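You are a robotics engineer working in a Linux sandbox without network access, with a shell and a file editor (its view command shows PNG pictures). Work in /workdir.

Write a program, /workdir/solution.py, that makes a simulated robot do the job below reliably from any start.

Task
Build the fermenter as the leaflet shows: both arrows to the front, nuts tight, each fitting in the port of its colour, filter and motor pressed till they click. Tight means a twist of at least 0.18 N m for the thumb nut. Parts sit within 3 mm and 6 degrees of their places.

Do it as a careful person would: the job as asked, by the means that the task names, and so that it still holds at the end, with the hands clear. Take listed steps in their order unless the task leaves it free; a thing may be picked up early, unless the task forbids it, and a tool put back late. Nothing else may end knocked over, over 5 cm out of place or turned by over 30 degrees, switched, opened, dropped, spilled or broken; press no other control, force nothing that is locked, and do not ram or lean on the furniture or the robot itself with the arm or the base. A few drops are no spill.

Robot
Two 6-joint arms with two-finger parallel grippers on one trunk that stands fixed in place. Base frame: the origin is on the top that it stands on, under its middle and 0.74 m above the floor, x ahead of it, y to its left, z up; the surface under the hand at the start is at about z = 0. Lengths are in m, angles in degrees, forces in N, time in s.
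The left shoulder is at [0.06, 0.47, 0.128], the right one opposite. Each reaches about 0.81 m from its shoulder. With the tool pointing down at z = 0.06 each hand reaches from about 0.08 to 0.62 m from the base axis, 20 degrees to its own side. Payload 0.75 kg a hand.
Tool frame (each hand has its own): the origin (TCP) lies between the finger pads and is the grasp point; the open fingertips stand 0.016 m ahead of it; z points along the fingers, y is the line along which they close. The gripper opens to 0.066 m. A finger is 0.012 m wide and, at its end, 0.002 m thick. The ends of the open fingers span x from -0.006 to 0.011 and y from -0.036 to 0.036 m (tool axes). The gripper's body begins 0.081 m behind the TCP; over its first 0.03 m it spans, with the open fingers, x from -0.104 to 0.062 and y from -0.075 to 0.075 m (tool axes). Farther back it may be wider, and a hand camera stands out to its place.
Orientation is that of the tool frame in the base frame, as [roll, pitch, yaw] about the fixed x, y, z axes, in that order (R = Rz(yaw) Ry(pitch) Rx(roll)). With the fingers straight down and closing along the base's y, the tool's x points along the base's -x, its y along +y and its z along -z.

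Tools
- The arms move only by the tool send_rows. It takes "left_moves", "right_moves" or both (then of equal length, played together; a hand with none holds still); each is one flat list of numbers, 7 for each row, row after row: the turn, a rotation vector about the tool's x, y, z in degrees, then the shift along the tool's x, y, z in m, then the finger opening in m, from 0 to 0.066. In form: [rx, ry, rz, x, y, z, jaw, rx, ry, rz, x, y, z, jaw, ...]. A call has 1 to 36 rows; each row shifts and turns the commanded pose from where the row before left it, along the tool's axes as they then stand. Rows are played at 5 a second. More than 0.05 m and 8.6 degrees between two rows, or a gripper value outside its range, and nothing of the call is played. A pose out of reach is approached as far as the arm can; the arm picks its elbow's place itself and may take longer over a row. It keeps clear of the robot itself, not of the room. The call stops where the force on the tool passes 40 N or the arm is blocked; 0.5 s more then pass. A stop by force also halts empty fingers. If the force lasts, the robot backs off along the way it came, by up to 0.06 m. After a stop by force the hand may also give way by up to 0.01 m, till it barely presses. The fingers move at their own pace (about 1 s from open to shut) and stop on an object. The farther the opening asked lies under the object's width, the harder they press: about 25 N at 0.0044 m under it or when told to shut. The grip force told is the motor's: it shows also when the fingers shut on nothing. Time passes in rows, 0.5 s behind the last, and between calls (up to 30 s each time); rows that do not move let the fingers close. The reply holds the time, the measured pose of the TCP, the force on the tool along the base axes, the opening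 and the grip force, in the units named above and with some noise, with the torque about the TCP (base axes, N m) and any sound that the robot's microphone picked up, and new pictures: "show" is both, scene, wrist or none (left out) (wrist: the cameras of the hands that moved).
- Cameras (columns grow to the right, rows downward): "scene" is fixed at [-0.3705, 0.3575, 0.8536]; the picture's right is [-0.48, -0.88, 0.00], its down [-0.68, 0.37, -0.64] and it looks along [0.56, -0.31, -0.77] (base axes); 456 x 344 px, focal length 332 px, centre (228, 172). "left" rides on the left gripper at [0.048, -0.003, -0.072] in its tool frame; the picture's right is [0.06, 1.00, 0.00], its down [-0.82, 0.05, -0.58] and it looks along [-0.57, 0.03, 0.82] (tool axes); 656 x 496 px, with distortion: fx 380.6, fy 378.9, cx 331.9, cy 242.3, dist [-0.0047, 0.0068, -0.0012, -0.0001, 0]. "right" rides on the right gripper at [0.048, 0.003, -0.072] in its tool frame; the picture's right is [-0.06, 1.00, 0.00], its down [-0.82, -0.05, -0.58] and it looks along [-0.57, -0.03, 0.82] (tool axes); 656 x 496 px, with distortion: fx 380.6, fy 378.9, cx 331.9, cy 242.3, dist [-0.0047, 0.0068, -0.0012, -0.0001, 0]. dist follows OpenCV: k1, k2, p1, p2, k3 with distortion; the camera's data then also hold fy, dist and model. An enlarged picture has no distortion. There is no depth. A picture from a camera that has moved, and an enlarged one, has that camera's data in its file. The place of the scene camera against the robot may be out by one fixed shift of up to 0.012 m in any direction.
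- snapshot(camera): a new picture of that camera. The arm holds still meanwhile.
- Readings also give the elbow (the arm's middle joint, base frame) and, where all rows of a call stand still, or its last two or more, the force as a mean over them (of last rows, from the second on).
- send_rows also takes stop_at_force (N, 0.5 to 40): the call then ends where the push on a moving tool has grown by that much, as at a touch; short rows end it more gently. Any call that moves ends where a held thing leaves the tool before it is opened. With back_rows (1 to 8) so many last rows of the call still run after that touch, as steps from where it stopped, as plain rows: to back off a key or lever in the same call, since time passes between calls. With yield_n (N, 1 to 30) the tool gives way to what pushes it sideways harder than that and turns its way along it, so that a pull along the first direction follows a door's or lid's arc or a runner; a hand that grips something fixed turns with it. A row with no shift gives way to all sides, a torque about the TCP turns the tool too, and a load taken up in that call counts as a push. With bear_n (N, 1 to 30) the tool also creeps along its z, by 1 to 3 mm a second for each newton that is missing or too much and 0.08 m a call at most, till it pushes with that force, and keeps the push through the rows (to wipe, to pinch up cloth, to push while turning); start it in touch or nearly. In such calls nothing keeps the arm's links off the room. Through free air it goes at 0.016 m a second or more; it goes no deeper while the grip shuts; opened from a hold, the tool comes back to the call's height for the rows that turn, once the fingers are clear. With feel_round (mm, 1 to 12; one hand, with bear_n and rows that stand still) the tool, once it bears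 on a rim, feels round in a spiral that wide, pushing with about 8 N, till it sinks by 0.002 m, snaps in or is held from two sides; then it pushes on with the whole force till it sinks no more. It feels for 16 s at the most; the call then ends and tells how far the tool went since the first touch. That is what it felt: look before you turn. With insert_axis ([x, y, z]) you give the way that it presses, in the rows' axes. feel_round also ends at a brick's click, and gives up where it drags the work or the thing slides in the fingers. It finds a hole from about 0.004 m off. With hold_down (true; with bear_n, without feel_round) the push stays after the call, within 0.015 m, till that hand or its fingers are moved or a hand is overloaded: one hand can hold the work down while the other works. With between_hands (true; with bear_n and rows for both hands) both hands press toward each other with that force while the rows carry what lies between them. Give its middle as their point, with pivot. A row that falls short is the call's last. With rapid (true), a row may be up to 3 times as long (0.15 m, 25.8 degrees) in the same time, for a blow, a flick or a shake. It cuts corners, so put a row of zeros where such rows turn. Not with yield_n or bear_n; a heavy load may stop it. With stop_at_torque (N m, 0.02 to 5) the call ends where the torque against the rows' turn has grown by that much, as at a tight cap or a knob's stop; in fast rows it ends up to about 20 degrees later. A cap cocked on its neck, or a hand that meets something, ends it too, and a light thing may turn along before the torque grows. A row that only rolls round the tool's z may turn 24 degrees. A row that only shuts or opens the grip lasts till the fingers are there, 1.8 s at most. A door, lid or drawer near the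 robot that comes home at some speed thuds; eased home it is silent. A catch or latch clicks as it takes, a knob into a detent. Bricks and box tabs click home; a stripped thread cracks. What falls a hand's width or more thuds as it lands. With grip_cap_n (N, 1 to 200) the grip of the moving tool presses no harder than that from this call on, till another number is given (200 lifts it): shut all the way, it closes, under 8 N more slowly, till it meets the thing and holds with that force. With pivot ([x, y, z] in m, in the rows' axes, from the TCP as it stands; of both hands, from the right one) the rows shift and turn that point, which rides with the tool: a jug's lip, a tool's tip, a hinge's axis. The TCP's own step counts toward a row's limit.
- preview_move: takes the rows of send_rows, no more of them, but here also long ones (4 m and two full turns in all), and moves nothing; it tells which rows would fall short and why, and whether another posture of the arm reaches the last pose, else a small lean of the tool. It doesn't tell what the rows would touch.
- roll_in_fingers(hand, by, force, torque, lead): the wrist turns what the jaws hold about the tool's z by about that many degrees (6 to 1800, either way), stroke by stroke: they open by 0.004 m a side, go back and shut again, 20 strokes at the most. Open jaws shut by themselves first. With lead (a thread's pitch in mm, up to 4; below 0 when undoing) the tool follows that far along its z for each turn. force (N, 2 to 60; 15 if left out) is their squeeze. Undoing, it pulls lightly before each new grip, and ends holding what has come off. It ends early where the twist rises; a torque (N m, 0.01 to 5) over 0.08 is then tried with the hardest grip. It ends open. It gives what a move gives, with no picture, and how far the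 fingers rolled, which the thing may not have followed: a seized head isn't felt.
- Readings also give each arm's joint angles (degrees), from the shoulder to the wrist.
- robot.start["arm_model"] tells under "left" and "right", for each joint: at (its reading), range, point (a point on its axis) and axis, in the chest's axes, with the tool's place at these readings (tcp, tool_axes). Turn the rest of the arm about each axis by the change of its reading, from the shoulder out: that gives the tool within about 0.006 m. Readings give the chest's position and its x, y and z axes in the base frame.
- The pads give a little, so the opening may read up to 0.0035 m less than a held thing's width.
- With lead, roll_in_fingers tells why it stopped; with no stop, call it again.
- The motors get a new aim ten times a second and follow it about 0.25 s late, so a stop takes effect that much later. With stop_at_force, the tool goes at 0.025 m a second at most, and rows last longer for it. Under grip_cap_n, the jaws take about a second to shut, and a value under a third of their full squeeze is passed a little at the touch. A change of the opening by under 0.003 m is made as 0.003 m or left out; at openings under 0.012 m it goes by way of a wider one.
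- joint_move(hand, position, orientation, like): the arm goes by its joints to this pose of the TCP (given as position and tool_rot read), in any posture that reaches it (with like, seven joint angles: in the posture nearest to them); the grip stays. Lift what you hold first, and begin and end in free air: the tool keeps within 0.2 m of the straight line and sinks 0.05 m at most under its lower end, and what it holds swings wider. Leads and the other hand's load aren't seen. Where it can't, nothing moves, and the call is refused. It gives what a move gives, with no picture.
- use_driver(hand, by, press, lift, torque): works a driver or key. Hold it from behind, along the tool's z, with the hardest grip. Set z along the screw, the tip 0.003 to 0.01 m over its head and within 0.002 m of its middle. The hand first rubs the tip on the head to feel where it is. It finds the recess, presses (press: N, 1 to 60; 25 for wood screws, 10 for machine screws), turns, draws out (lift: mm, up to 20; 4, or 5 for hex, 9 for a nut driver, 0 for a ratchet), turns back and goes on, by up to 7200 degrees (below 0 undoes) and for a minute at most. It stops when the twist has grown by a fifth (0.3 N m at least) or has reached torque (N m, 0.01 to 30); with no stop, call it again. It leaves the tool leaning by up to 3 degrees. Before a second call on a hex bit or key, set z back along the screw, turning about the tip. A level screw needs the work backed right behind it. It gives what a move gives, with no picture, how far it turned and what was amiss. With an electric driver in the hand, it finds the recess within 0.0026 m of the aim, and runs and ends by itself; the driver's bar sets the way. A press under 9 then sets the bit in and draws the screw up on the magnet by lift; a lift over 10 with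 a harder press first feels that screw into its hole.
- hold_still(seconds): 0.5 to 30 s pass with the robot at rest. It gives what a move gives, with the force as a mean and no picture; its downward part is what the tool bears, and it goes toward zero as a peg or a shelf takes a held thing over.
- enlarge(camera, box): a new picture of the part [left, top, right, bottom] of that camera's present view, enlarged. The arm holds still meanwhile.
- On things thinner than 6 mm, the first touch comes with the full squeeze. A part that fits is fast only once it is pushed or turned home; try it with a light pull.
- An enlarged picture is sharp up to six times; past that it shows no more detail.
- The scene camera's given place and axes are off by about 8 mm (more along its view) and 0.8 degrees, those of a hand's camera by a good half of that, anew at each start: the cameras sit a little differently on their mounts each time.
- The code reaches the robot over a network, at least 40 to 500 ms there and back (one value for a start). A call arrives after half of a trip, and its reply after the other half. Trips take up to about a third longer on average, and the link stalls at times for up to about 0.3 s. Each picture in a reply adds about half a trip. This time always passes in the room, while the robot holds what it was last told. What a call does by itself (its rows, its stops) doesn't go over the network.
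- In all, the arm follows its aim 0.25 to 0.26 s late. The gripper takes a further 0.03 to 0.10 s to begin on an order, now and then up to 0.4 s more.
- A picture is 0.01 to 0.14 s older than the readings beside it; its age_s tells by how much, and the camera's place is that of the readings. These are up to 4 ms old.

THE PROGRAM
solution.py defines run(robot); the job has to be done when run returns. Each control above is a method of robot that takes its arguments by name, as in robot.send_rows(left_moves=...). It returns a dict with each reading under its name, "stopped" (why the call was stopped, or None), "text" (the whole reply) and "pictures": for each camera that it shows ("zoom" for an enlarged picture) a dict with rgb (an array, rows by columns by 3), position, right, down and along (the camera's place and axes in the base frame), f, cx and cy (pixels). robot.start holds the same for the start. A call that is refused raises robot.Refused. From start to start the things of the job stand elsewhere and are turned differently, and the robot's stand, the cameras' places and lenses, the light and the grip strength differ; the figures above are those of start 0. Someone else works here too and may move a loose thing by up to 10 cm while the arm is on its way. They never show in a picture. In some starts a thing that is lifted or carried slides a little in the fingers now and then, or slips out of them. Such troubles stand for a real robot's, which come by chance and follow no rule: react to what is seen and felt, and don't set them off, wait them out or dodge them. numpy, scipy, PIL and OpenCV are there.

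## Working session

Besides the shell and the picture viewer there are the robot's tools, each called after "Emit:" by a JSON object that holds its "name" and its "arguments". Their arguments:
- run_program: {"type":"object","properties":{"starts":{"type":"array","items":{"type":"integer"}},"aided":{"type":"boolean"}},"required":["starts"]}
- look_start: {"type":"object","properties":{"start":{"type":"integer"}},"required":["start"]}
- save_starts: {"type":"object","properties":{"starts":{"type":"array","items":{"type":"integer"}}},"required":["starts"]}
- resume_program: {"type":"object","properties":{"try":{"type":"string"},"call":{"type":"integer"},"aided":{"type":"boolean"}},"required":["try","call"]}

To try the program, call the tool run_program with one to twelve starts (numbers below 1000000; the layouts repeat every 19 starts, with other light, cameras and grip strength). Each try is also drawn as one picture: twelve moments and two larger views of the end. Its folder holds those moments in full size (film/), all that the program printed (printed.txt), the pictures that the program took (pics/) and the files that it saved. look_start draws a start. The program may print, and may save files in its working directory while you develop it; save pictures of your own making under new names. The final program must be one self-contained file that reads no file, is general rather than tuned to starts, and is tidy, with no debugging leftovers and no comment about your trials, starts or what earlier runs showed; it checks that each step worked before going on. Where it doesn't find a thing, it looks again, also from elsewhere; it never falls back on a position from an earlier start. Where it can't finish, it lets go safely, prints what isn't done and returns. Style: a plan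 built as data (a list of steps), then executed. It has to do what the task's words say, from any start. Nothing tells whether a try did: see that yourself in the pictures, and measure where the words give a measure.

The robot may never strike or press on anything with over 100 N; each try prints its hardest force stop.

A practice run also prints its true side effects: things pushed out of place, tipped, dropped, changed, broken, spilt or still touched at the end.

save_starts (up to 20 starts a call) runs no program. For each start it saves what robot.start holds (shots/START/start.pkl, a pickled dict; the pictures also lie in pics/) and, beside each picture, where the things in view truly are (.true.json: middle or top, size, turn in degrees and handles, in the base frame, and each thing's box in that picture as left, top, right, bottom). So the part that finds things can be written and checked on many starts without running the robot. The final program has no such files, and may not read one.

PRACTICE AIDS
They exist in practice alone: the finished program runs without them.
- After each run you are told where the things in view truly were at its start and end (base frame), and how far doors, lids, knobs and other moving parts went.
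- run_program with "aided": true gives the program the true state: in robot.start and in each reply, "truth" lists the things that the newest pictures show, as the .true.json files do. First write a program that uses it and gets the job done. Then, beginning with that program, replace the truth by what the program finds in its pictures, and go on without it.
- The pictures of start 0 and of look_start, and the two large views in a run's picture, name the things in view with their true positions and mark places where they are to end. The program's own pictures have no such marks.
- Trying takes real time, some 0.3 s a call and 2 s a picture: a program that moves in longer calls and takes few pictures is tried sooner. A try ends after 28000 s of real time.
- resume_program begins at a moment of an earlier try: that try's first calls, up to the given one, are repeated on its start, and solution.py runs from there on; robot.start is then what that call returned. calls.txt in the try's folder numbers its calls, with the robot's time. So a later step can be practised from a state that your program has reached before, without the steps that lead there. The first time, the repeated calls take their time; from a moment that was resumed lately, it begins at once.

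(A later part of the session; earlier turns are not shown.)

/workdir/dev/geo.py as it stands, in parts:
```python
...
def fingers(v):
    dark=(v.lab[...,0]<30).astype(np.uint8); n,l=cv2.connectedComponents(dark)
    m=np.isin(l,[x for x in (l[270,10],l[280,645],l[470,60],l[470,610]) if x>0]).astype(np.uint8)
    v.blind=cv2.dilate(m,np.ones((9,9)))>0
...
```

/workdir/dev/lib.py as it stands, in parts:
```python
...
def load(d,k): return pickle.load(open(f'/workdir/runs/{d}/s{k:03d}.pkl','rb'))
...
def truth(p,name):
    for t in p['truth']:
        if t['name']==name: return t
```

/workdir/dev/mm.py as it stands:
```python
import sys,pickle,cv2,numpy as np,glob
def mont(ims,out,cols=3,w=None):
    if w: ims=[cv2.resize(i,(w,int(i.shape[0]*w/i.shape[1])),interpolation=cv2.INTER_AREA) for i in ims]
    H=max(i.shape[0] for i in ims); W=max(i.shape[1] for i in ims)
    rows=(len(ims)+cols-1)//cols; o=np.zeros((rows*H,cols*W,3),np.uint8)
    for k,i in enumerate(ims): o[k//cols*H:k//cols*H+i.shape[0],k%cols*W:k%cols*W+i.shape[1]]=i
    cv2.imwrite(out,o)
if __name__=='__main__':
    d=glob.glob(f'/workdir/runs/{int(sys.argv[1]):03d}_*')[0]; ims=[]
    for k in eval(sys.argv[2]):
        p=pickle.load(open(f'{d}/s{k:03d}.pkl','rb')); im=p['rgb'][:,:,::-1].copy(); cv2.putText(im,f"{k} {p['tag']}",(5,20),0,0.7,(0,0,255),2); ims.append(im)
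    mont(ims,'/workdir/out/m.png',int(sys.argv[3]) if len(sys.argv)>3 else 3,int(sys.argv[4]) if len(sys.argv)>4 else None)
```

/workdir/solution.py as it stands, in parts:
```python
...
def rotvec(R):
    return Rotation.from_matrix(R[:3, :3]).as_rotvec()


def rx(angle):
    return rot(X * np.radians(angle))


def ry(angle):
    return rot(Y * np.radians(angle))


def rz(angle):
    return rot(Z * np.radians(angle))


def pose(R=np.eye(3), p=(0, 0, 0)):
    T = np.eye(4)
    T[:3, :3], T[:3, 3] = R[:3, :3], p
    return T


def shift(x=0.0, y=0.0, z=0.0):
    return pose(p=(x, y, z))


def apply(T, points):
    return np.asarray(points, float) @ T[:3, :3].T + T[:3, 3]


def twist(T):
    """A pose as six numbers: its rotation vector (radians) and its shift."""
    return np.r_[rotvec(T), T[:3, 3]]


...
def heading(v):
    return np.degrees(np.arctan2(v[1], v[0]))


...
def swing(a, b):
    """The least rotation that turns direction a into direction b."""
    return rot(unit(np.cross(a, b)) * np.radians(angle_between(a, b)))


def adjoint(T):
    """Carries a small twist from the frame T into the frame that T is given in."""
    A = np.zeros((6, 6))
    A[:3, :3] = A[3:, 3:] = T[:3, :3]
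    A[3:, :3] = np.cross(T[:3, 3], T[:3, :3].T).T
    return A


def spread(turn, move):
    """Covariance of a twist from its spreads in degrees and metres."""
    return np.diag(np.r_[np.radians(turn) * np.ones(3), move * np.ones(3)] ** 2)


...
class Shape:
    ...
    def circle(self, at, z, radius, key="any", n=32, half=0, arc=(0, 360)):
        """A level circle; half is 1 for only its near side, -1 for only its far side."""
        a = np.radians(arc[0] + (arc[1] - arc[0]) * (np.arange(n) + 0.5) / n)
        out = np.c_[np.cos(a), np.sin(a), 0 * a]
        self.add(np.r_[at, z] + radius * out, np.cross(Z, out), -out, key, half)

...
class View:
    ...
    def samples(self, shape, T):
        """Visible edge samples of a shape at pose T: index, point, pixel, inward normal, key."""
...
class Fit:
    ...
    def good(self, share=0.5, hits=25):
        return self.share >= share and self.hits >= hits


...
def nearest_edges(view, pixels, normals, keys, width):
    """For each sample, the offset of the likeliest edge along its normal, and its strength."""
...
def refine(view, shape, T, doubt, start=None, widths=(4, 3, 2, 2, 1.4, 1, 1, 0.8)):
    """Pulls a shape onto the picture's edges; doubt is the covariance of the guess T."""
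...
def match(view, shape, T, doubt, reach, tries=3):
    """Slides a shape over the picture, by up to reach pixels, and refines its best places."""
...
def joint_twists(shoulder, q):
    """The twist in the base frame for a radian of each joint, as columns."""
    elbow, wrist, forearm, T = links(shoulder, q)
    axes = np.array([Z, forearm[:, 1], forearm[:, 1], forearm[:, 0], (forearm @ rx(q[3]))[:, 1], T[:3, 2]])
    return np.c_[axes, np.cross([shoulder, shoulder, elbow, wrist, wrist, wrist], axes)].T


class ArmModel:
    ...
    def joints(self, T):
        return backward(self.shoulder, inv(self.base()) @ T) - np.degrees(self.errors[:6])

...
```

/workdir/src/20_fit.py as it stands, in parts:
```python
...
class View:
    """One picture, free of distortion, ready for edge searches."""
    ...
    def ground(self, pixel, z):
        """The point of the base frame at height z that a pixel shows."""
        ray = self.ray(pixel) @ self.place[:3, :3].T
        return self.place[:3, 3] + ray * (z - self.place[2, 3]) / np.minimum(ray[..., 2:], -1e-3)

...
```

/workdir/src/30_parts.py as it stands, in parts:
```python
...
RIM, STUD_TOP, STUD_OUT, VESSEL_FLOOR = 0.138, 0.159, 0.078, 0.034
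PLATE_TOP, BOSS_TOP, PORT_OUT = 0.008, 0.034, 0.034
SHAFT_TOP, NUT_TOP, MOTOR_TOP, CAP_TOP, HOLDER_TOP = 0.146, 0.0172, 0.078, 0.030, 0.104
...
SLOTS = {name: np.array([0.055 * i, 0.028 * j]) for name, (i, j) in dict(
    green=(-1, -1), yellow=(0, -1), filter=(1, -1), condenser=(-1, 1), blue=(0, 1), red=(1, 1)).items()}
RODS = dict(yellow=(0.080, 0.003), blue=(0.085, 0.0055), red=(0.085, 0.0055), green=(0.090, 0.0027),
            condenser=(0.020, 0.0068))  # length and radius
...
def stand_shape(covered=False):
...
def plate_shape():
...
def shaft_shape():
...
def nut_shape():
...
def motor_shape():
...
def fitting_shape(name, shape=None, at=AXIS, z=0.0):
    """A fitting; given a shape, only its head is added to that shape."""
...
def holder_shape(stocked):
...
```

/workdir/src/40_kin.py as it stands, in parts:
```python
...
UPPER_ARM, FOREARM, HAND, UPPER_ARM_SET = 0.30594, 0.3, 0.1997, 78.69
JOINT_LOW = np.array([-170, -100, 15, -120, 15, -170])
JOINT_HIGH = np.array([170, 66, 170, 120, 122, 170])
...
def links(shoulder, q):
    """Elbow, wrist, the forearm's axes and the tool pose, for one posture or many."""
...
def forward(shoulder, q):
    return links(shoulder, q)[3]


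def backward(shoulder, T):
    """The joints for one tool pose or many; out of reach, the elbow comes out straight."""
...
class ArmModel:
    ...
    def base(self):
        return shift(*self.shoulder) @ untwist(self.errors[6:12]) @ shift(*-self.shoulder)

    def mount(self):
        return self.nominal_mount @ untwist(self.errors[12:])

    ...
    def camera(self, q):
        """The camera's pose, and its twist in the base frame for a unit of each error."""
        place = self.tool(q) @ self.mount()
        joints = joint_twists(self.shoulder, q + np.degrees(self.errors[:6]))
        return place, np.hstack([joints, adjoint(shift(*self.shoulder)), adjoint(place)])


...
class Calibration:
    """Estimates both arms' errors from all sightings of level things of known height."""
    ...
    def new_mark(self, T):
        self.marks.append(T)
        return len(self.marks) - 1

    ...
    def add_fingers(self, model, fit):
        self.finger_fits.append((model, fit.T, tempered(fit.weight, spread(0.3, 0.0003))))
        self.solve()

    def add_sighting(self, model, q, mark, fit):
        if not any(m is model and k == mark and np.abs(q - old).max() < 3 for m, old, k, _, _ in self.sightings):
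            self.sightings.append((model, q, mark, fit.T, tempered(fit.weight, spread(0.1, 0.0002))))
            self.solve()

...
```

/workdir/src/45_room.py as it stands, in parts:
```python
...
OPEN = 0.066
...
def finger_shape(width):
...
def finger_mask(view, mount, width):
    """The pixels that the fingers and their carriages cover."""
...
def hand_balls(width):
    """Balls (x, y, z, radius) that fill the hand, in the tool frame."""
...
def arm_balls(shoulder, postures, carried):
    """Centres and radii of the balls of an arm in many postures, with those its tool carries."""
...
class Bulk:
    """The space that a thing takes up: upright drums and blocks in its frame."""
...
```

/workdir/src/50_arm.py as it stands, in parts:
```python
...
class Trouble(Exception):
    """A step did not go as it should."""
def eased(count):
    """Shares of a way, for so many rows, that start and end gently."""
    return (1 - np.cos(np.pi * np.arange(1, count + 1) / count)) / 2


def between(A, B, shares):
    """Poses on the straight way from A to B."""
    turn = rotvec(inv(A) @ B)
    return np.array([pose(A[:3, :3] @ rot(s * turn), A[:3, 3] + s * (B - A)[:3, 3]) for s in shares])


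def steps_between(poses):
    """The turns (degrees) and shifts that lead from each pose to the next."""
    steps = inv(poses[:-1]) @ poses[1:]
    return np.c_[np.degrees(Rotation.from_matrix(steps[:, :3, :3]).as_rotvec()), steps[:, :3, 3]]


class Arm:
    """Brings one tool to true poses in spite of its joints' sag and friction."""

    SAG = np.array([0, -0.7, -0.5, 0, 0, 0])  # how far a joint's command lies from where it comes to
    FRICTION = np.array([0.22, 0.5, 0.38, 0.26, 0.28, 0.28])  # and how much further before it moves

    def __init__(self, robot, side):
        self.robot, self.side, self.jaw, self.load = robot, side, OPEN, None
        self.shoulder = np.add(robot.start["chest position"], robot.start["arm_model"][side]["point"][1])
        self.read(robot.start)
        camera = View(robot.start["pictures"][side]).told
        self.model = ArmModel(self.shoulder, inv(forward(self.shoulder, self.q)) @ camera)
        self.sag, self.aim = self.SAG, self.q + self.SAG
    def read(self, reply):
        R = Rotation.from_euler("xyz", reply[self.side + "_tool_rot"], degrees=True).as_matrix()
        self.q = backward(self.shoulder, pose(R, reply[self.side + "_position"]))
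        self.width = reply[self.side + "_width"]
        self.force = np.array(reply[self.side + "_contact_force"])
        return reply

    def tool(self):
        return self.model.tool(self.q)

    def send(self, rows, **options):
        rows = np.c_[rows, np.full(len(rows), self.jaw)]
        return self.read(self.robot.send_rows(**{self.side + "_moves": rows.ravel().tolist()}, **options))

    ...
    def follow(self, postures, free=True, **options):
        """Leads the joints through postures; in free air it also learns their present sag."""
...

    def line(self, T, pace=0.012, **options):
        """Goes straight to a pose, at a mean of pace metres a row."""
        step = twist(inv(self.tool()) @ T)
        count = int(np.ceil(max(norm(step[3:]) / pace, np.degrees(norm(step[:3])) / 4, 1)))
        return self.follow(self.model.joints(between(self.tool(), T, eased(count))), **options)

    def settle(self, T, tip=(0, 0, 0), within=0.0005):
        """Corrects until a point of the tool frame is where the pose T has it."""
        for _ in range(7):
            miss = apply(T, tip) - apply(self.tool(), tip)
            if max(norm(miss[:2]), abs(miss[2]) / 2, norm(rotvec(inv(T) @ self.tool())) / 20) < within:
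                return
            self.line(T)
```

```bash
cd /workdir && python - <<'E'
import pickle,numpy as np,glob
L=pickle.load(open(sorted(glob.glob('runs/*'))[-1]+'/log.pkl','rb'))
for d,q,j,t,h in L: print('%5.2f'%d[0],' '.join('%5.2f'%x for x in q),'|',' '.join('%5.2f'%x for x in j-q),t)
E
```

```text
 0.00  0.09  0.23  0.93 -0.05  0.14  0.40 | -0.04  0.12 -0.12  0.05  0.11 -0.10 2.5
 0.00  0.09  0.23  0.93 -0.05  0.14  0.40 | -0.04  0.12 -0.12  0.05  0.11 -0.10 3.4
 0.00  0.09  0.23  0.93 -0.05  0.14  0.40 | -0.04  0.12 -0.12  0.05  0.11 -0.10 6.4
 0.15  0.08  0.66  0.71 -0.01  0.24  0.11 | -0.03  0.09 -0.11  0.01  0.01 -0.11 7.3
 0.30  0.14  0.68  0.69 -0.01  0.24  0.17 |  0.01  0.07 -0.19  0.01  0.00 -0.07 8.2
 0.45  0.21  0.64  0.81  0.30  0.16  0.25 |  0.05  0.21 -0.20  0.00  0.09 -0.05 9.1
 0.60  0.49  1.14  0.93  0.41  0.75  0.59 |  0.06  0.11 -0.13 -0.01  0.09 -0.09 10.1
 0.75  0.76  1.16  0.93  0.38  0.74  0.85 | -0.01  0.09 -0.12  0.02  0.01 -0.05 11.0
 0.90  0.77  1.17  1.19  0.70  0.77  1.00 | -0.02  0.08 -0.09 -0.00 -0.02 -0.10 11.9
 1.05  0.92  1.23  1.39  0.89  0.76  1.17 | -0.07  0.02 -0.08  0.01 -0.01 -0.07 12.9
 1.20  1.26  1.45  1.48  0.94  0.85  1.22 | -0.00  0.10 -0.08  0.06 -0.00 -0.12 13.8
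 1.05  1.10  1.59  1.49  1.22  1.12  1.09 |  0.06  0.16 -0.09 -0.02  0.02  0.01 14.7
 0.90  1.13  1.59  1.53  0.90  1.10  1.20 |  0.02  0.16 -0.13  0.00  0.04 -0.10 15.6
 0.75  0.85  1.56  1.19  0.87  1.07  0.91 | -0.00  0.19 -0.18  0.03  0.07 -0.01 16.5
 0.60  0.77  1.63  1.14  0.79  0.55  0.81 | -0.02  0.13 -0.14  0.01  0.09 -0.01 17.4
 0.45  0.50  1.64  1.06  0.81  0.62  0.53 |  0.06  0.11 -0.06 -0.01  0.03 -0.03 18.4
 0.30  0.40  1.58  1.07  0.66  0.51  0.42 | -0.04  0.17 -0.17  0.04  0.13 -0.02 19.3
 0.15  0.28  1.57  1.04  0.25  0.29  0.17 | -0.03  0.18 -0.24  0.05  0.16 -0.07 20.2
-0.00  0.12  1.54  0.78  0.29  0.36  0.00 |  0.04  0.11 -0.17  0.01  0.08 -0.10 21.1
-0.15  0.02  1.37  0.61  0.06 -0.28 -0.14 | -0.07  0.08 -0.10  0.04  0.12 -0.06 22.0
-0.30 -0.12  1.39  0.33 -0.32 -0.19 -0.20 | -0.03  0.06 -0.12  0.02  0.04  0.00 22.9
-0.45 -0.36  1.13  0.31 -0.31 -0.23 -0.36 |  0.01  0.12 -0.11  0.01  0.08 -0.04 23.9
-0.60 -0.52  1.04  0.03 -0.33 -0.27 -0.53 | -0.03  0.11 -0.22  0.03  0.11 -0.07 24.8
-0.75 -0.57  1.03 -0.21 -0.62 -0.24 -0.61 |  0.03  0.12 -0.08  0.02  0.08 -0.09 25.7
-0.90 -0.82  0.83 -0.28 -0.67 -0.48 -0.77 | -0.03  0.22 -0.22 -0.03  0.12 -0.03 26.7
-1.05 -0.92  0.34 -0.36 -0.84 -1.01 -0.83 | -0.02  0.11 -0.24  0.04  0.15 -0.07 27.6
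-1.20 -1.03  0.19 -0.50 -1.01 -0.98 -0.96 | -0.02  0.06 -0.09  0.01  0.02 -0.04 28.5
-1.05 -1.00  0.23 -0.55 -1.10 -0.93 -1.03 | -0.04  0.03 -0.05 -0.00 -0.02 -0.07 29.4
-0.90 -1.02  0.25 -0.53 -0.92 -0.72 -0.94 | -0.02  0.00 -0.06  0.02 -0.04 -0.06 30.3
-0.75 -1.02  0.16 -0.44 -0.73 -0.79 -0.93 | -0.02  0.09 -0.16  0.03  0.13 -0.07 31.2
-0.60 -0.77  0.20 -0.47 -0.68 -0.51 -0.57 |  0.02  0.05 -0.13 -0.02  0.05 -0.03 32.2
-0.45 -0.52  0.20 -0.44 -0.72 -0.53 -0.32 | -0.03  0.15 -0.15  0.02  0.07 -0.08 33.1
-0.30 -0.48  0.18 -0.43 -0.46 -0.40 -0.37 | -0.07  0.18 -0.17  0.06  0.15 -0.03 34.0
-0.15 -0.10  0.19 -0.01 -0.34 -0.36  0.04 | -0.05  0.16 -0.09  0.04  0.11 -0.14 35.0
 0.00 -0.12  0.33  0.02 -0.06 -0.10 -0.04 | -0.03  0.12 -0.12 -0.04  0.05  0.04 36.0
 0.50  0.29  0.85  0.50  0.44  0.40  0.45 | -0.03  0.10 -0.09  0.06  0.04 -0.05 36.9
 0.50  0.25  0.86  0.50  0.57  0.45  0.42 |  0.01  0.09 -0.10 -0.07  0.10 -0.02 37.8
-0.50 -0.37  0.83  0.47 -0.38 -0.28 -0.38 |  0.03  0.12 -0.17 -0.02  0.03 -0.02 38.7
-0.50 -0.39  0.86  0.41 -0.40 -0.35 -0.50 |  0.04  0.09 -0.11 -0.00 -0.00 -0.00 39.6
 0.30  0.20  0.91  0.58  0.05 -0.00  0.13 |  0.05  0.04 -0.07  0.05  0.05 -0.03 40.6
 0.30  0.22  0.83  0.77  0.05 -0.13  0.15 |  0.03  0.12 -0.17  0.05  0.17 -0.05 41.5
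-0.30 -0.26  0.80  0.54  0.00 -0.14 -0.35 |  0.02  0.15 -0.23 -0.00  0.18 -0.05 42.6
-0.30 -0.27  0.81  0.51 -0.04 -0.21 -0.26 |  0.02  0.14 -0.20  0.04  0.16 -0.14 43.6
 1.00  0.90  1.22  0.94  0.82  0.71  0.93 |  0.05  0.13 -0.23 -0.02  0.03 -0.03 44.5
 1.00  1.00  1.24  1.28  0.73  0.70  1.13 | -0.05  0.11 -0.18  0.07  0.04 -0.13 45.4
-1.00 -1.17  0.65 -0.08 -0.73 -0.56 -1.23 |  0.02  0.10 -0.11  0.03  0.01  0.03 46.3
-1.00 -1.20  0.33 -0.11 -0.72 -1.06 -1.19 |  0.05  0.02 -0.08  0.02  0.01 -0.01 47.2
 0.00 -0.11  0.25  0.27 -0.13 -0.46 -0.05 | -0.04  0.10 -0.17  0.03  0.10 -0.05 48.2
 0.00 -0.06  0.27  0.21 -0.16 -0.19  0.01 | -0.09  0.09 -0.11  0.06  0.03 -0.11 49.1
 0.00 -0.06  0.27  0.21 -0.16 -0.19  0.01 | -0.09  0.09 -0.11  0.06  0.03 -0.11 53.0
```

```bash
cd /workdir && sed -i 's/FRICTION = np.array(\[0.22, 0.5, 0.38, 0.26, 0.28, 0.28\])/FRICTION = np.array([0.04, 0.42, 0.2, 0.08, 0.1, 0.0])/' src/50_arm.py && cat > dev/e1.py <<'E'
import pickle
def run(robot):
    np.set_printoptions(linewidth=200,suppress=True)
    rng=np.random.default_rng(0)
    for side,p in (('right',(0.17,-0.06,0.27)),):
        a=Arm(robot,side)
        az=heading(np.array(p)-a.shoulder)
        T0=pose(rz(az)@ry(180-8)@rz(20),p)
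        qg=a.model.joints(T0); n=int(np.abs(qg-a.q).max()/3.5)+2
        a.follow(a.q+eased(n)[:,None]*(qg-a.q))
        tip=np.array([0,0,0.1])
        def miss(T): return (apply(T,tip)-apply(a.tool(),tip))*1000
        def to(q,n=1,hold=1): a.follow([a.q+(q-a.q)*s for s in eased(n)]+[q]*hold)
        for mode in 'ABCD':
            E=[]
            for t in range(8):
                T=shift(*rng.uniform(-.006,.006,3))@T0; e=[]
                to(a.model.joints(T),2); e.append(miss(T))
                for k in range(4):
                    if mode=='A': to(a.model.joints(T))
                    if mode=='D': to(a.model.joints(T),4,2)
                    if mode=='B': to(a.model.joints(shift(*miss(T)/1000)@a.tool()))
                    if mode=='C':
                        J=joint_twists(a.shoulder,a.q); J=np.cross(J[:3].T,apply(T,tip)).T+J[3:]
                        w=np.array([1,.5,1,.5,.5,0]); to(a.q+np.degrees(w*(np.linalg.pinv(J*w)@miss(T)/1000)))
                    e.append(miss(T))
                m0=miss(T); a.send(np.zeros((3,6))); e.append(miss(T)-m0)
                T=shift(z=-0.006)@a.tool(); to(a.model.joints(T),3); e.append(miss(T))
                E.append(e)
            E=np.array(E); print(mode,'lat',np.sqrt((E[...,:2]**2).sum(-1).mean(0)).round(2),'z',np.sqrt((E[...,2]**2).mean(0)).round(2))
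E
cat src/*.py dev/e1.py > solution.py
```

```text
(no output)
```

Emit:
{"name": "run_program", "arguments": {"starts": [14], "aided": true}}

```text
start 14: the program ran to its end; ended at 305 s after 225 calls; force stops 0; side effects: none; picture: runs/009_start14/film.png
truly, at the start (base frame, m): stirrer shaft middle [0.218, 0.132, 0.073], turned 1.0 degrees; head plate middle [0.049, 0.161, 0.017], turned 16.0 degrees; acidity probe middle [0.351, -0.355, 0.082], turned -63.0 degrees; oxygen probe middle [0.326, -0.306, 0.082], turned -63.0 degrees; temperature probe middle [0.276, -0.332, 0.084], turned -63.0 degrees; air pipe middle [0.251, -0.283, 0.079], turned -63.0 degrees; condenser middle [0.301, -0.257, 0.131], turned -63.0 degrees; thumb nut middle [0.038, 0.314, 0.009], turned -43.0 degrees; thumb nut middle [0.27, 0.23, 0.009], turned 177.0 degrees; air filter middle [0.301, -0.381, 0.122], turned 117.0 degrees; stirrer motor middle [0.065, -0.276, 0.018], turned 156.0 degrees; probe holder middle [0.301, -0.319, 0.057], turned -63.0 degrees; reagent jar cap middle [0.548, 0.56, 0.098], turned -75.0 degrees; reagent jar middle [0.548, 0.56, 0.052], turned -75.0 degrees; leaflet middle [0.432, 0.197, 0.133], turned -90.0 degrees; fermenter stand middle [0.168, -0.05, 0.079], turned -90.0 degrees
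truly, at the end (base frame, m): stirrer shaft middle [0.218, 0.132, 0.073], turned 1.0 degrees; head plate middle [0.049, 0.161, 0.017], turned 16.0 degrees; oxygen probe middle [0.326, -0.306, 0.082], turned -63.0 degrees; temperature probe middle [0.276, -0.332, 0.084], turned -63.0 degrees; air pipe middle [0.251, -0.283, 0.079], turned -63.0 degrees; condenser middle [0.301, -0.257, 0.131], turned -63.0 degrees; thumb nut middle [0.038, 0.314, 0.009], turned -43.0 degrees; thumb nut middle [0.27, 0.23, 0.009], turned 177.0 degrees; stirrer motor middle [0.065, -0.276, 0.018], turned 156.0 degrees; fermenter stand middle [0.168, -0.05, 0.079], turned -90.0 degrees; reagent jar cap middle [0.548, 0.56, 0.098], turned -75.0 degrees; probe holder middle [0.301, -0.319, 0.057], turned -63.0 degrees; reagent jar middle [0.548, 0.56, 0.052], turned -75.0 degrees; leaflet middle [0.432, 0.197, 0.133], turned -90.0 degrees
A lat [1.61 1.21 1.31 1.31 1.37 0.09 1.11] z [1.6  0.55 0.65 0.78 1.03 0.   1.1 ]
B lat [1.46 0.79 0.62 0.76 0.93 0.1  1.08] z [3.03 0.72 0.86 0.64 0.94 0.11 1.85]
C lat [1.66 1.06 0.9  1.04 0.77 0.11 1.61] z [2.36 0.47 0.55 0.65 0.67 0.04 1.94]
D lat [1.46 1.15 1.09 1.2  0.99 0.   0.93] z [2.02 0.92 1.12 0.86 0.79 0.   1.87]
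```

```bash
cd /workdir && python - <<'E'
exec(open('dev/lib.py').read())
# leaflet geometry from two survey pictures
for k,pts in ((46,[(476,74),(483,461)]),(47,[(134,60),(651,86)])):
    p=load('004_start14',k); v=View(p); print(v.told[:3,3].round(3),truth(p,'leaflet'))
    for q in pts: print(q,[v.ground(np.array(q,float),z).round(3) for z in (0,0.265)])
import json
for s in range(19):
    t=[x for c in ('scene','left','right') for x in json.load(open(f'shots/{s}/pics/000_{c}.true.json'))['things'] if x['name']=='leaflet']
    print(s,t[0]['size'] if t else None,end='; ')
ims=[cv2.imread(f'shots/{s}/pics/000_scene.png') for s in (1,3,5,8,12,16)]
mont([cv2.resize(i,None,fx=1.3,fy=1.3) for i in ims],'out/m.png',3)
E
```

```text
[0.187 0.296 0.311] {'name': 'leaflet', 'centre': [0.432, 0.197, 0.133], 'size': [0.42, 0.193, 0.265], 'yaw': -90.0, 'tilt': 0, 'foot_top_z': [0.0, 0.265]}
(476, 74) [array([0.33 , 0.417, 0.   ]), array([0.208, 0.314, 0.265])]
(483, 461) [array([1.806, 0.959, 0.   ]), array([0.427, 0.394, 0.265])]
[0.188 0.15  0.303] {'name': 'leaflet', 'centre': [0.432, 0.197, 0.133], 'size': [0.42, 0.193, 0.265], 'yaw': -90.0, 'tilt': 0, 'foot_top_z': [0.0, 0.265]}
(134, 60) [array([0.337, 0.001, 0.   ]), array([0.207, 0.131, 0.265])]
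(651, 86) [array([0.331, 0.423, 0.   ]), array([0.206, 0.184, 0.265])]
0 [0.42, 0.193, 0.265]; 1 [0.42, 0.193, 0.265]; 2 [0.42, 0.193, 0.265]; 3 [0.42, 0.193, 0.265]; 4 [0.42, 0.193, 0.265]; 5 [0.42, 0.193, 0.265]; 6 [0.42, 0.193, 0.265]; 7 [0.42, 0.193, 0.265]; 8 [0.42, 0.193, 0.265]; 9 [0.42, 0.193, 0.265]; 10 [0.42, 0.193, 0.265]; 11 [0.42, 0.193, 0.265]; 12 None; 13 [0.42, 0.193, 0.265]; 14 [0.42, 0.193, 0.265]; 15 [0.42, 0.193, 0.265]; 16 [0.42, 0.193, 0.265]; 17 [0.42, 0.193, 0.265]; 18 [0.42, 0.193, 0.265]; 
```

View /workdir/out/m.png

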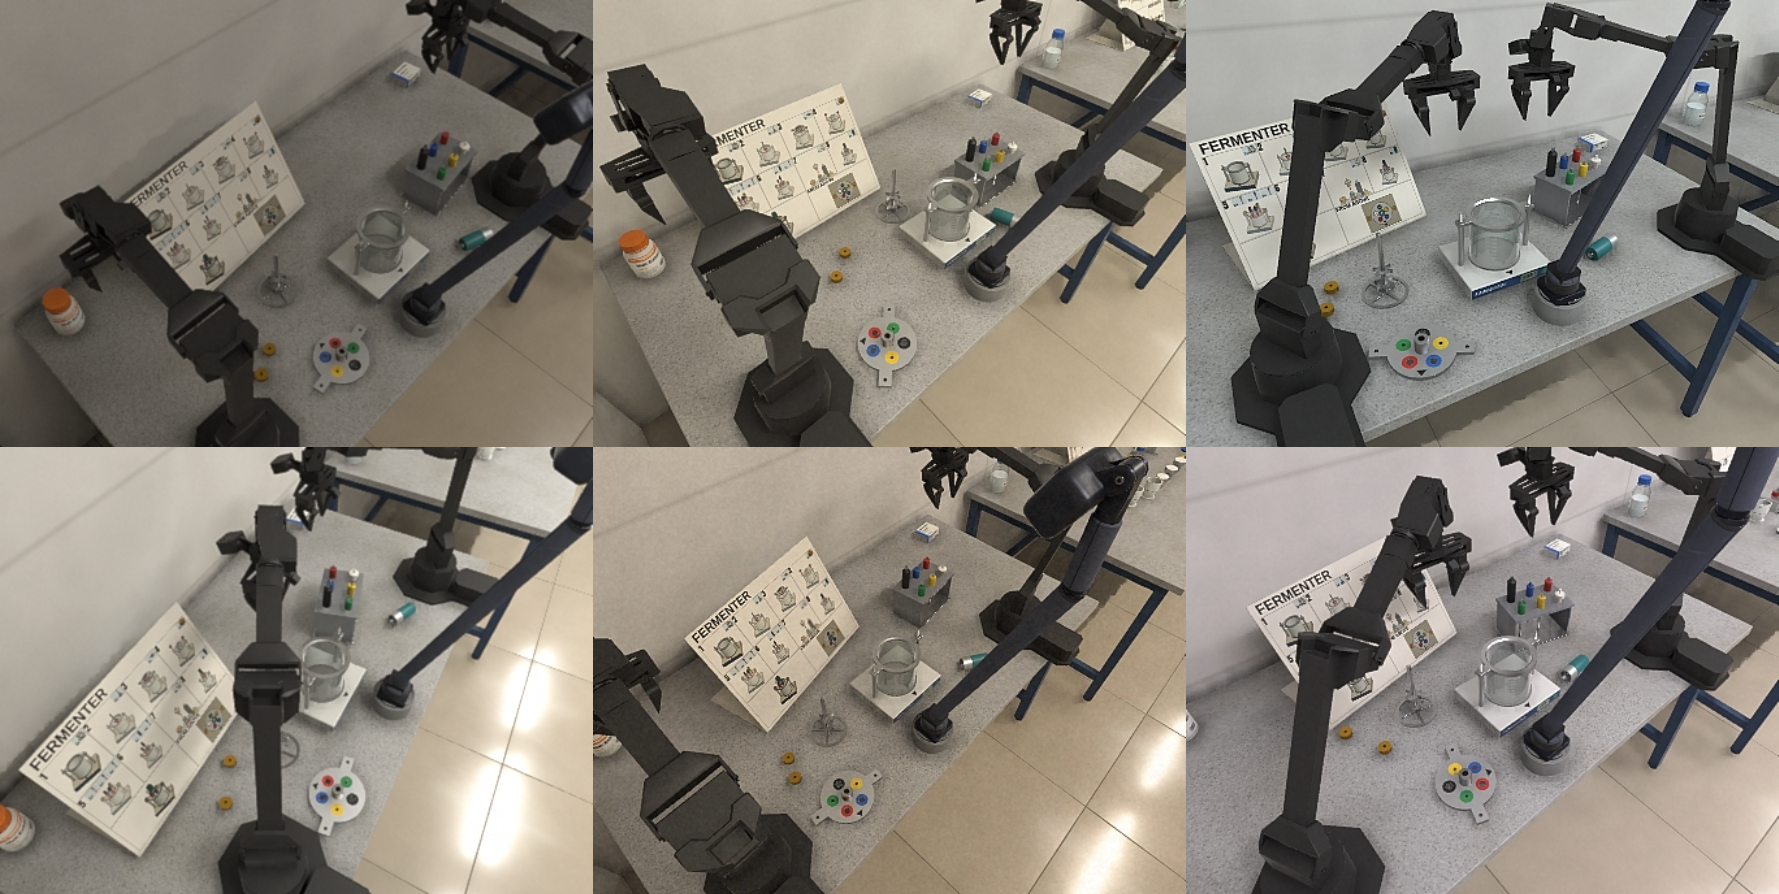

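```bash
cd /workdir && python - <<'E'
import re
s=open('src/50_arm.py').read()
a=s.index("    def line(self")
s=s[:a]+'''    def line(self, T, pace=0.012, **options):
        """Goes straight to a pose, at a mean of pace metres a row."""
        step = twist(inv(self.tool()) @ T)
        count = int(np.ceil(max(norm(step[3:]) / pace, np.degrees(norm(step[:3])) / 4, 1)))
        return self.follow(self.model.joints(between(self.tool(), T, [*eased(count), 1])), **options)

    def settle(self, T, tip=(0, 0, 0), within=0.0006):
        """Corrects until a point of the tool frame is where the pose T has it."""
        for _ in range(2):
            if np.degrees(norm(rotvec(inv(T) @ self.tool()))) > 0.6:
                self.line(T)
        for _ in range(7):
            miss = apply(T, tip) - apply(self.tool(), tip)
            if norm(miss[:2]) < within and abs(miss[2]) < 2 * within:
                return
            self.line(shift(*miss) @ self.tool())


'''
open('src/50_arm.py','w').write(s)
E
cat >> src/45_room.py <<'E'
class Thing:
    """A part or an obstacle, and where it was last seen."""

    def __init__(self, name, shape, bulk, hold=None, radius=None, T=None):
        self.name, self.shape, self.bulk, self.T = name, shape, bulk, T
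        self.hold, self.radius = hold, radius  # where along its axis it is gripped, and its radius there
        self.mark = None


def fitting(name):
    drums = dict(condenser=[(0, 0, 0.060, 0.0113), (0, 0.060, 0.074, 0.005)],
                 filter=[(0, 0, 0.014, 0.0068), (0, 0.014, 0.023, 0.0125), (0, 0.023, 0.035, 0.003)]
                 ).get(name, [(0, 0, CAP_TOP, 0.01), (0, CAP_TOP, 0.040, 0.003)])
    hold, radius = dict(condenser=(0.044, 0.0113), filter=(0.0185, 0.0125)).get(name, (0.017, 0.01))
    if name in RODS:
        drums.append((0, -RODS[name][0], 0, RODS[name][1]))
    return Thing(name, fitting_shape(name), Bulk(drums), hold, radius)


def inventory():
    studs = [(x, *drum) for x in (-STUD_OUT, STUD_OUT) for drum in ((0, RIM, 0.011), (RIM, STUD_TOP, 0.003))]
    lugs = [(x, 0, PLATE_TOP, 0.015) for x in (-STUD_OUT, STUD_OUT)]
    board = [((-0.21, -0.1 + 0.1 * k / 12, 0), (0.21, 0.1, 0.265 * (k + 1) / 12)) for k in range(12)]
    things = [
        Thing("stand", stand_shape(), Bulk([(0, 0, RIM, 0.06)] + studs, [((-0.095, -0.083, 0), (0.095, 0.08, 0.03))])),
        Thing("holder", holder_shape(SLOTS), Bulk(blocks=[((-0.085, -0.055, 0), (0.085, 0.055, HOLDER_TOP))])),
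        Thing("leaflet", None, Bulk(blocks=board)),
        Thing("shaft", shaft_shape(), Bulk([(0, 0, 0.006, 0.047), (0, 0, 0.07, 0.022), (0, 0.07, SHAFT_TOP, 0.005)]),
              0.127, 0.005),
        Thing("plate", plate_shape(), Bulk([(0, 0, PLATE_TOP, 0.06), (0, PLATE_TOP, BOSS_TOP, 0.013)] + lugs),
              0.022, 0.013),
        Thing("motor", motor_shape(), Bulk([(0, 0, MOTOR_TOP, 0.018), (0, MOTOR_TOP, 0.084, 0.003)]), 0.06, 0.018),
        *(Thing(name, nut_shape(), Bulk([(0, 0, NUT_TOP, 0.0135)]), 0.012, 0.0135) for name in NUTS),
        *map(fitting, SLOTS)]
    return {thing.name: thing for thing in things}


E
sed -i 's/^RODS = dict/NUTS = ("first nut", "second nut")\nRODS = dict/' src/30_parts.py
cat > src/60_bench.py <<'E'
# ------------------------------------------------- the bench: seeing and moving

PAD = np.array([0.002, 0, 0.008])  # the middle of the pads' touch, in the tool frame


def levelled(T):
    """A pose with its axis set upright or flat, whichever is nearer."""
    axis = T[:3, 2]
    true = np.sign(axis[2]) * Z if abs(axis[2]) > 0.7 else axis * (1, 1, 0)
    return pose(swing(axis, true) @ T[:3, :3], T[:3, 3])


def room_spread(T, turn, move):
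    """Covariance of a thing's twist, from spreads along the base axes."""
    A = adjoint(inv(pose(T)))
    return A @ spread(np.array(turn), np.array(move)) @ A.T


class Bench:
    """Both arms, and what they know of the things on the table."""

    def __init__(self, robot):
        self.robot, self.things = robot, inventory()
        self.arms = [Arm(robot, side) for side in ("left", "right")]
        self.calibration = Calibration([arm.model for arm in self.arms])
        foot = Bulk([(0, 0, 0.025, 0.105), (0, 0, 0.09, 0.075), (0, 0, 0.16, 0.055)])
        self.fixtures = [Thing("trunk", None, Bulk([(0, 0, 0.1, 0.052), (0, 0, 1, 0.03)]), T=pose())]
        self.fixtures += [Thing("foot", None, foot, T=shift(*arm.shoulder[:2])) for arm in self.arms]

    def partner(self, arm):
        return self.arms[1 - self.arms.index(arm)]

    # Seeing

    def look(self, arm):
        view = View(self.robot.snapshot(camera=arm.side)["pictures"][arm.side])
        view.arm, view.q = arm, backward(arm.shoulder, view.told @ inv(arm.model.nominal_mount))
        view.place = arm.model.camera(view.q)[0]
        view.blind = finger_mask(view, arm.model.mount(), arm.width)
        return view

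    def learn_fingers(self, view):
        """Finds where the camera sits against the fingers."""
        model, shape = view.arm.model, finger_shape(view.arm.width)
        view.blind[:] = False
        doubt = adjoint(model.nominal_mount) @ spread(0.35, 0.004) @ adjoint(model.nominal_mount).T
        rough = match(view, shape, inv(model.nominal_mount), doubt, 45)
        fit = refine(view, shape, inv(model.nominal_mount), doubt, rough.T, (12, 8, 6, 4, 3, 2, 1.4, 1, 1))
        if fit.good(0.6):
            self.calibration.add_fingers(model, fit)
        view.place, view.blind = model.camera(view.q)[0], finger_mask(view, model.mount(), view.arm.width)
        return fit

    def fit(self, view, thing, T, unsure, turned=1.0):
        """Fits a thing that is thought to rest at T, give or take unsure metres and turned degrees."""
        doubt = self.calibration.doubt(view.arm.model, view.q, T)
        doubt += room_spread(T, (0.3, 0.3, turned), (unsure, unsure, 0.0007))
        seen = inv(view.place) @ T
        reach = 2.5 * np.sqrt(np.linalg.eigvalsh(doubt[3:, 3:])[-1]) * view.K[0, 0] / norm(seen[:3, 3])
        return match(view, thing.shape, seen, doubt, np.clip(reach, 6, 45))

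    def note(self, view, thing, fit, landmark=False):
        """Takes a fit as a thing's place; a landmark also corrects the arm's model."""
        if landmark:
            T = levelled(view.place @ fit.T)
            if thing.mark is None:
                thing.mark = self.calibration.new_mark(pose(T, (*T[:2, 3], 0)))
            self.calibration.add_sighting(view.arm.model, view.q, thing.mark, fit)
            view.place = view.arm.model.camera(view.q)[0]
        thing.T = levelled(view.place @ fit.T)

    # Moving

    def carried(self, width, part=None, grip=None):
        """The balls of a hand, with those of a part that has the pose grip in it."""
        if part is None:
            return hand_balls(width)
        balls = part.bulk.balls()
        return np.vstack([hand_balls(width), np.c_[apply(grip, balls[:, :3]), balls[:, 3]]])

    def clearance(self, arm, postures, carried, ignore=()):
        """The least gap to anything, for each posture."""
        centres, radii = arm_balls(arm.shoulder, postures + np.degrees(arm.model.errors[:6]), carried)
        centres = apply(arm.model.base(), centres)
        gaps = centres[..., 2].copy()
        for thing in [*self.things.values(), *self.fixtures]:
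            if thing.T is not None and thing not in ignore:
                first = 10 if thing in self.fixtures[1:] else 0
                distance = thing.bulk.distance(apply(inv(thing.T), centres[:, first:]))
                gaps[:, first:] = np.minimum(gaps[:, first:], distance)
        other = self.partner(arm)
        others, sizes = arm_balls(other.shoulder, other.q[None], hand_balls(other.jaw)[:19])
        gaps = np.minimum(gaps, (norm(centres[:, :, None] - others[0], axis=-1) - sizes - 0.02).min(-1))
        return (gaps - radii).min(1)

    def strain(self, arm, poses, carried, ignore=(), least=0.001):
        """How ill each tool pose suits an arm: infinite where it can't be taken."""
        q = arm.model.joints(poses)
        slack = np.minimum(q - JOINT_LOW, JOINT_HIGH - q).min(1)
        able = (slack > 0) & (norm((poses[:, :3, 3] - arm.shoulder)[:, :2], axis=1) > 0.12)
        cost = np.full(len(q), np.inf)
        if able.any():
            q, gap = q[able], self.clearance(arm, q[able], carried, ignore)
            cost[able] = np.where(gap < least, np.inf, 0.006 / np.clip(gap, 0.001, 0.02))
            cost[able] += 6 / np.clip(slack[able] + 3, 3, 20) + (q[:, 3] / 50) ** 2 + (q[:, 5] / 150) ** 2
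        return cost

    def route(self, arm, goal):
        """Corner postures of a clear way to the posture goal."""
        carried = self.carried(arm.width, *(arm.load or ()))
        ends = np.array([arm.q, goal])
        end_gaps = self.clearance(arm, ends, carried) - 0.0015
        end_points = forward(arm.shoulder, ends)[:, :3, 3]

        def length(a, b):
            return norm((a - b) * (1, 1.2, 0.8, 0.5, 0.5, 0.3))

        def clear(a, b, margin, ramp):
            way = np.linspace(a, b, 2 + int(length(a, b) / 1.5))
            gone = norm(forward(arm.shoulder, way)[:, None, :3, 3] - end_points, axis=-1)
            return np.all(self.clearance(arm, way, carried) >= np.minimum(margin, (end_gaps + ramp * gone).min(1)))

        def raised(q):
            T, outward = forward(arm.shoulder, q), rz(q[0])[:, 0]
            poses = [shift(*(up * Z + out * outward)) @ T for up in (0.03, 0.07, 0.12, 0.18, 0.25)
                     for out in (0, -0.05, -0.13, 0.05)]
            lifted = [q - (0, angle, 0, 0, 0, 0) for angle in (5, 12, 20)]
            return [p for p in [*backward(arm.shoulder, np.array(poses)), *lifted]
                    if np.all((p > JOINT_LOW) & (p < JOINT_HIGH))]

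        for rule in ((0.025, 0.3), (0.015, 0.1), (0.005, 0.0)):
            if clear(*ends, *rule):
                return [goal]
            outs, ins = ([q] + [p for p in raised(q) if clear(q, p, *rule)] for q in ends)
            pairs = sorted(((a, b) for a in outs for b in ins),
                           key=lambda pair: length(ends[0], pair[0]) + length(*pair) + length(pair[1], goal))
            for a, b in pairs[::1 + len(pairs) // 120]:
                if clear(a, b, *rule):
                    return [a, b, goal]
        raise Trouble(f"the {arm.side} arm has no clear way")

    def travel(self, arm, T):
        """Brings the tool to a pose by a way that keeps clear of everything."""
        start, postures = arm.q, []
        for corner in self.route(arm, arm.model.joints(T)):
            steps = steps_between(forward(arm.shoulder, np.linspace(start, corner, 11)))
            count = 10 * max(norm(steps[:, :3], axis=1).max() / 4.8, norm(steps[:, 3:], axis=1).max() / 0.025)
            postures += list(start + np.outer(eased(int(np.ceil(count))), corner - start))
            start = corner
        arm.aim, arm.sag = arm.aim - arm.sag + arm.SAG, arm.SAG
        stopped = arm.follow(postures + [start])["stopped"]
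        if stopped:
            raise Trouble(f"the {arm.side} arm was stopped: {stopped}")

    def park(self, arm):
        outward = 15 * np.sign(arm.shoulder[1])
        home = pose(rz(outward) @ ry(170), arm.shoulder + rz(outward) @ (0.23, 0, 0.19))
        if norm(arm.tool()[:3, 3] - home[:3, 3]) > 0.05:
            self.travel(arm, home)

    def viewpoint(self, arm, point, distance, avoid=()):
        """A tool pose from which the camera sees a point, from another side than the poses in avoid."""
        aim = arm.model.mount() @ pose(rx(8)) @ shift(z=distance)
        poses = np.array([pose(rz(spin) @ ry(180 - tilt), point) @ shift(*-aim[:3, 3])
                          for spin in range(0, 360, 15) for tilt in (-20, -10, 0, 10, 20, 30)])
        cost = self.strain(arm, poses, hand_balls(OPEN), least=0.02) + 4 * (1 + poses[:, 2, 2])
        for other in avoid:
            cost += 0.1 / (0.01 + norm(poses[:, :3, 0] - other[:3, 0], axis=1) ** 2 / 4)
        return poses[np.argmin(cost)] if np.isfinite(cost.min()) else None


E
cat > dev/dbg.py <<'E'

# ================================================================== DEV ONLY
import pickle, time, traceback, os
np.set_printoptions(linewidth=200, suppress=True)
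class Spy:
    def __init__(s, robot):
        s._r = robot; s.start = robot.start; s.Refused = robot.Refused; s.n = 0; s.truth = {}; s.last_truth=[]
        s.f = open('calls.log', 'a'); s.eat(robot.start)
    def eat(s, r):
        if r.get('truth') is not None: s.last_truth = r['truth']
        for t in r.get('truth') or []:
            s.truth.setdefault(t['name'], []).append(t)
    def __getattr__(s, name):
        if name.startswith('__'): raise AttributeError(name)
        def f(**k):
            r = getattr(s._r, name)(**k); s.n += 1; s.eat(r)
            kk = {a: (len(b) // 7 if a.endswith('_moves') else b) for a, b in k.items()}
            side = k.get('hand') or k.get('camera') or ('left' if 'left_moves' in k else 'right')
            extra = [l for l in r['text'].split('\n') if not l.startswith(('left_', 'right_', 'chest', 'time_s')) and l.strip()]
            print(s.n, name, kk, {a[len(side)+1:]: r[a] for a in r if a.startswith(side) and 'elbow' not in a and 'joint' not in a}, r['stopped'], extra, file=s.f, flush=True)
            for cam, p in (r.get('pictures') or {}).items():
                s.pic = dict(p, truth=r.get('truth'), cam=k.get('camera'), n=s.n)
            return r
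        return f
def log(*a):
    print(SPY.n, *a, file=open('log.txt', 'a'))
def fmt(T): return f"p{(T[:3,3]*1000).round(1)} ax{np.degrees(T[:2,2]).round(1)} yaw{heading(T[:3,0]):.1f}"
def dtw(A,B): return (twist(inv(A)@B)*[57.3,57.3,57.3,1e3,1e3,1e3]).round(1)
_look = Bench.look
def look(self, arm, *a, **k):
    v = _look(self, arm, *a, **k); v.n = SPY.n; v.im = v.rgb[:, :, ::-1].copy()
    os.makedirs('v', exist_ok=True)
    e = cv2.morphologyEx(v.blind.astype(np.uint8), cv2.MORPH_GRADIENT, np.ones((2, 2))) > 0; v.im[e] = (255, 128, 0)
    cv2.putText(v.im, f"{v.n} {arm.side}", (5, 490), 0, 0.7, (0, 255, 255), 2)
    cv2.imwrite(f'v/{v.n:04d}.jpg', v.im)
    p = dict(SPY.pic); p['rgb'] = cv2.imencode('.png', p['rgb'])[1]
    pickle.dump(dict(pic=p, place=v.place, q=v.q, width=arm.width, model=arm.model, things={n: t.T for n, t in self.things.items()},
                     load=arm.load and (arm.load[0].name, arm.load[1])), open(f'v/{v.n:04d}.pkl', 'wb'))
    return v
Bench.look = look
def paint(v, shape, fit):
    if not hasattr(v, 'im'): return
    _, p, px, n, k = v.samples(shape, fit.T)
    if len(p) == 0: return
    off, st = nearest_edges(v, px, n, k, 1)
    for q, o, s in zip(px, off, st): cv2.circle(v.im, tuple(np.rint(q * 16).astype(int)), 14, (0, 255, 0) if abs(o) < .9 and s > .2 else (0, 0, 255), -1, cv2.LINE_AA, 4)
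    cv2.imwrite(f'v/{v.n:04d}.jpg', v.im, [cv2.IMWRITE_JPEG_QUALITY, 90])
NAMES = {'stand': 'fermenter stand', 'holder': 'probe holder', 'leaflet': 'leaflet', 'shaft': 'stirrer shaft', 'plate': 'head plate', 'motor': 'stirrer motor',
         'first nut': 'thumb nut', 'second nut': 'thumb nut', 'yellow': 'temperature probe', 'blue': 'oxygen probe', 'red': 'acidity probe', 'green': 'air pipe', 'condenser': 'condenser', 'filter': 'air filter'}
def true_now(name):
    return [(t['centre'], t['yaw'], t['tilt'], t['foot_top_z']) for t in SPY.last_truth if t['name'] == NAMES[name]]
_fit = Bench.fit
def fit_(self, view, thing, T, *a, **k):
    f = _fit(self, view, thing, T, *a, **k); paint(view, thing.shape, f)
    log('  fit', thing.name, f'{f.hits}/{f.count}', fmt(view.place @ f.T), 'd', ((view.place @ f.T - T)[:3, 3] * 1000).round(1), true_now(thing.name))
    return f
Bench.fit = fit_
def save_state(b, tag):
    for o in [b, *b.arms]: o.robot = None
    def plain(o): return o
    class P(pickle.Pickler):
        def reducer_override(self, o):
            if type(o).__name__ in globals() and type(o) is globals()[type(o).__name__] and hasattr(o, '__dict__'):
                import types
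                return types.SimpleNamespace, (), dict(o.__dict__, _cls=type(o).__name__)
            return NotImplemented
    P(open(f'state_{tag}.pkl', 'wb')).dump(b)
    for o in [b, *b.arms]: o.robot = SPY
    log('STATE', tag)
def load_state(path):
    import types
    memo = {}
    def conv(o):
        if id(o) in memo: return memo[id(o)]
        if isinstance(o, types.SimpleNamespace):
            n = object.__new__(globals()[o._cls]); memo[id(o)] = n
            for k, v in o.__dict__.items(): setattr(n, k, conv(v))
            return n
        if isinstance(o, dict): return {k: conv(v) for k, v in o.items()}
        if isinstance(o, (list, tuple)): return type(o)(conv(v) for v in o)
        return o
    b = conv(pickle.load(open(path, 'rb')))
    for o in [b, *b.arms]: o.robot = SPY
    return b
E
cat > dev/v.py <<'E'
import sys,glob,cv2
sys.path.insert(0,'/workdir/dev')
from mm import mont
d=sorted(glob.glob(f'/workdir/runs/{sys.argv[1]}*'))[0]
fs=sorted(glob.glob(d+'/v/*.jpg'))
sel=sys.argv[2] if len(sys.argv)>2 else '0-9999'
out=[]
for part in sel.split(','):
    lo,hi=(part.split('-')+[part])[:2]
    out+=[f for f in fs if int(lo)<=int(f[-8:-4])<=int(hi)]
ims=[cv2.imread(f) for f in out]
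if len(sys.argv)>5:
    l,t,r,b=eval(sys.argv[5]); ims=[i[t:b,l:r].copy() for i in ims]
    for i,f in zip(ims,out): cv2.putText(i,f[-8:-4],(3,14),0,0.45,(0,255,255),1)
mont(ims,'/workdir/out/m.png',int(sys.argv[3]) if len(sys.argv)>3 else 3,int(sys.argv[4]) if len(sys.argv)>4 else 500)
print(len(ims))
E
cat > dev/e2.py <<'E'
def grasp(part, tilt, spin):
    return pose(rz(spin) @ ry(180 - tilt), part.hold * Z) @ shift(*-PAD)
def setup(b):
    for n in ('stand','holder','leaflet','shaft','plate','motor'):
        t=SPY.truth[NAMES[n]][0]; b.things[n].T=pose(rz(t['yaw']),(*t['centre'][:2],0))
        if n=='motor': b.things[n].T=pose(rz(t['yaw'])@ry(90),t['centre'])@shift(z=-0.0415)
    for n,t in zip(NUTS,SPY.truth['thumb nut']): b.things[n].T=shift(*t['centre'][:2])
    for n,at in SLOTS.items(): b.things[n].T=b.things['holder'].T@shift(*at,HOLDER_TOP)
    for a in b.arms:
        v=b.look(a); f=b.learn_fingers(v); paint(v,finger_shape(a.width),f); log('fingers',f.hits,f.count)
    for a,names in zip(b.arms[::-1],(('holder','stand'),('stand','plate'))):
        b.park(b.partner(a))
        for n in names:
            th=b.things[n]; used=[]
            for k in range(2):
                T=b.viewpoint(a,th.T[:3,3]+Z*(0.01 if n=='plate' else 0.11),0.2 if n=='plate' else 0.27,used); used.append(T)
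                b.travel(a,T); v=b.look(a)
                f=b.fit(v,th,th.T,0.004,2)
                if f.good(0.7): b.note(v,th,f,True); log('   ->',fmt(th.T))
    for n,at in SLOTS.items(): b.things[n].T=b.things['holder'].T@shift(*at,HOLDER_TOP)
    sc=np.r_[[57.3]*9,[1e3]*3,[57.3]*3,[1e3]*3]
    for a in b.arms: log((a.model.errors*sc).round(1))
def run(robot):
    global SPY
    SPY=Spy(robot); b=Bench(SPY)
    try:
        setup(b); save_state(b,'cal')
    except Exception: print(traceback.format_exc()[-900:])
E
sed -i 's/JOINT_LOW = np.array(\[-170, -100, 15, -120, 15, -170\])/JOINT_LOW = np.array([-170, -100, 35, -120, 15, -170])/; s/tempered(fit.weight, spread(0.3, 0.0003))/tempered(fit.weight, spread(0.5, 0.0003))/' src/40_kin.py
cat src/*.py dev/dbg.py dev/e2.py > solution.py; python - <<'E'
exec(open('/workdir/dev/lib.py').read())
S=np.array([.06,.47,.128])
for e in (15,25,30,35,40): print(e,norm(links(S,[0,30,e,0,90,0])[1]-S))
E
```

```text
15 0.6056259000786902
25 0.6016214020116053
30 0.5978990384359578
35 0.593038655494917
40 0.5870495080690556
```

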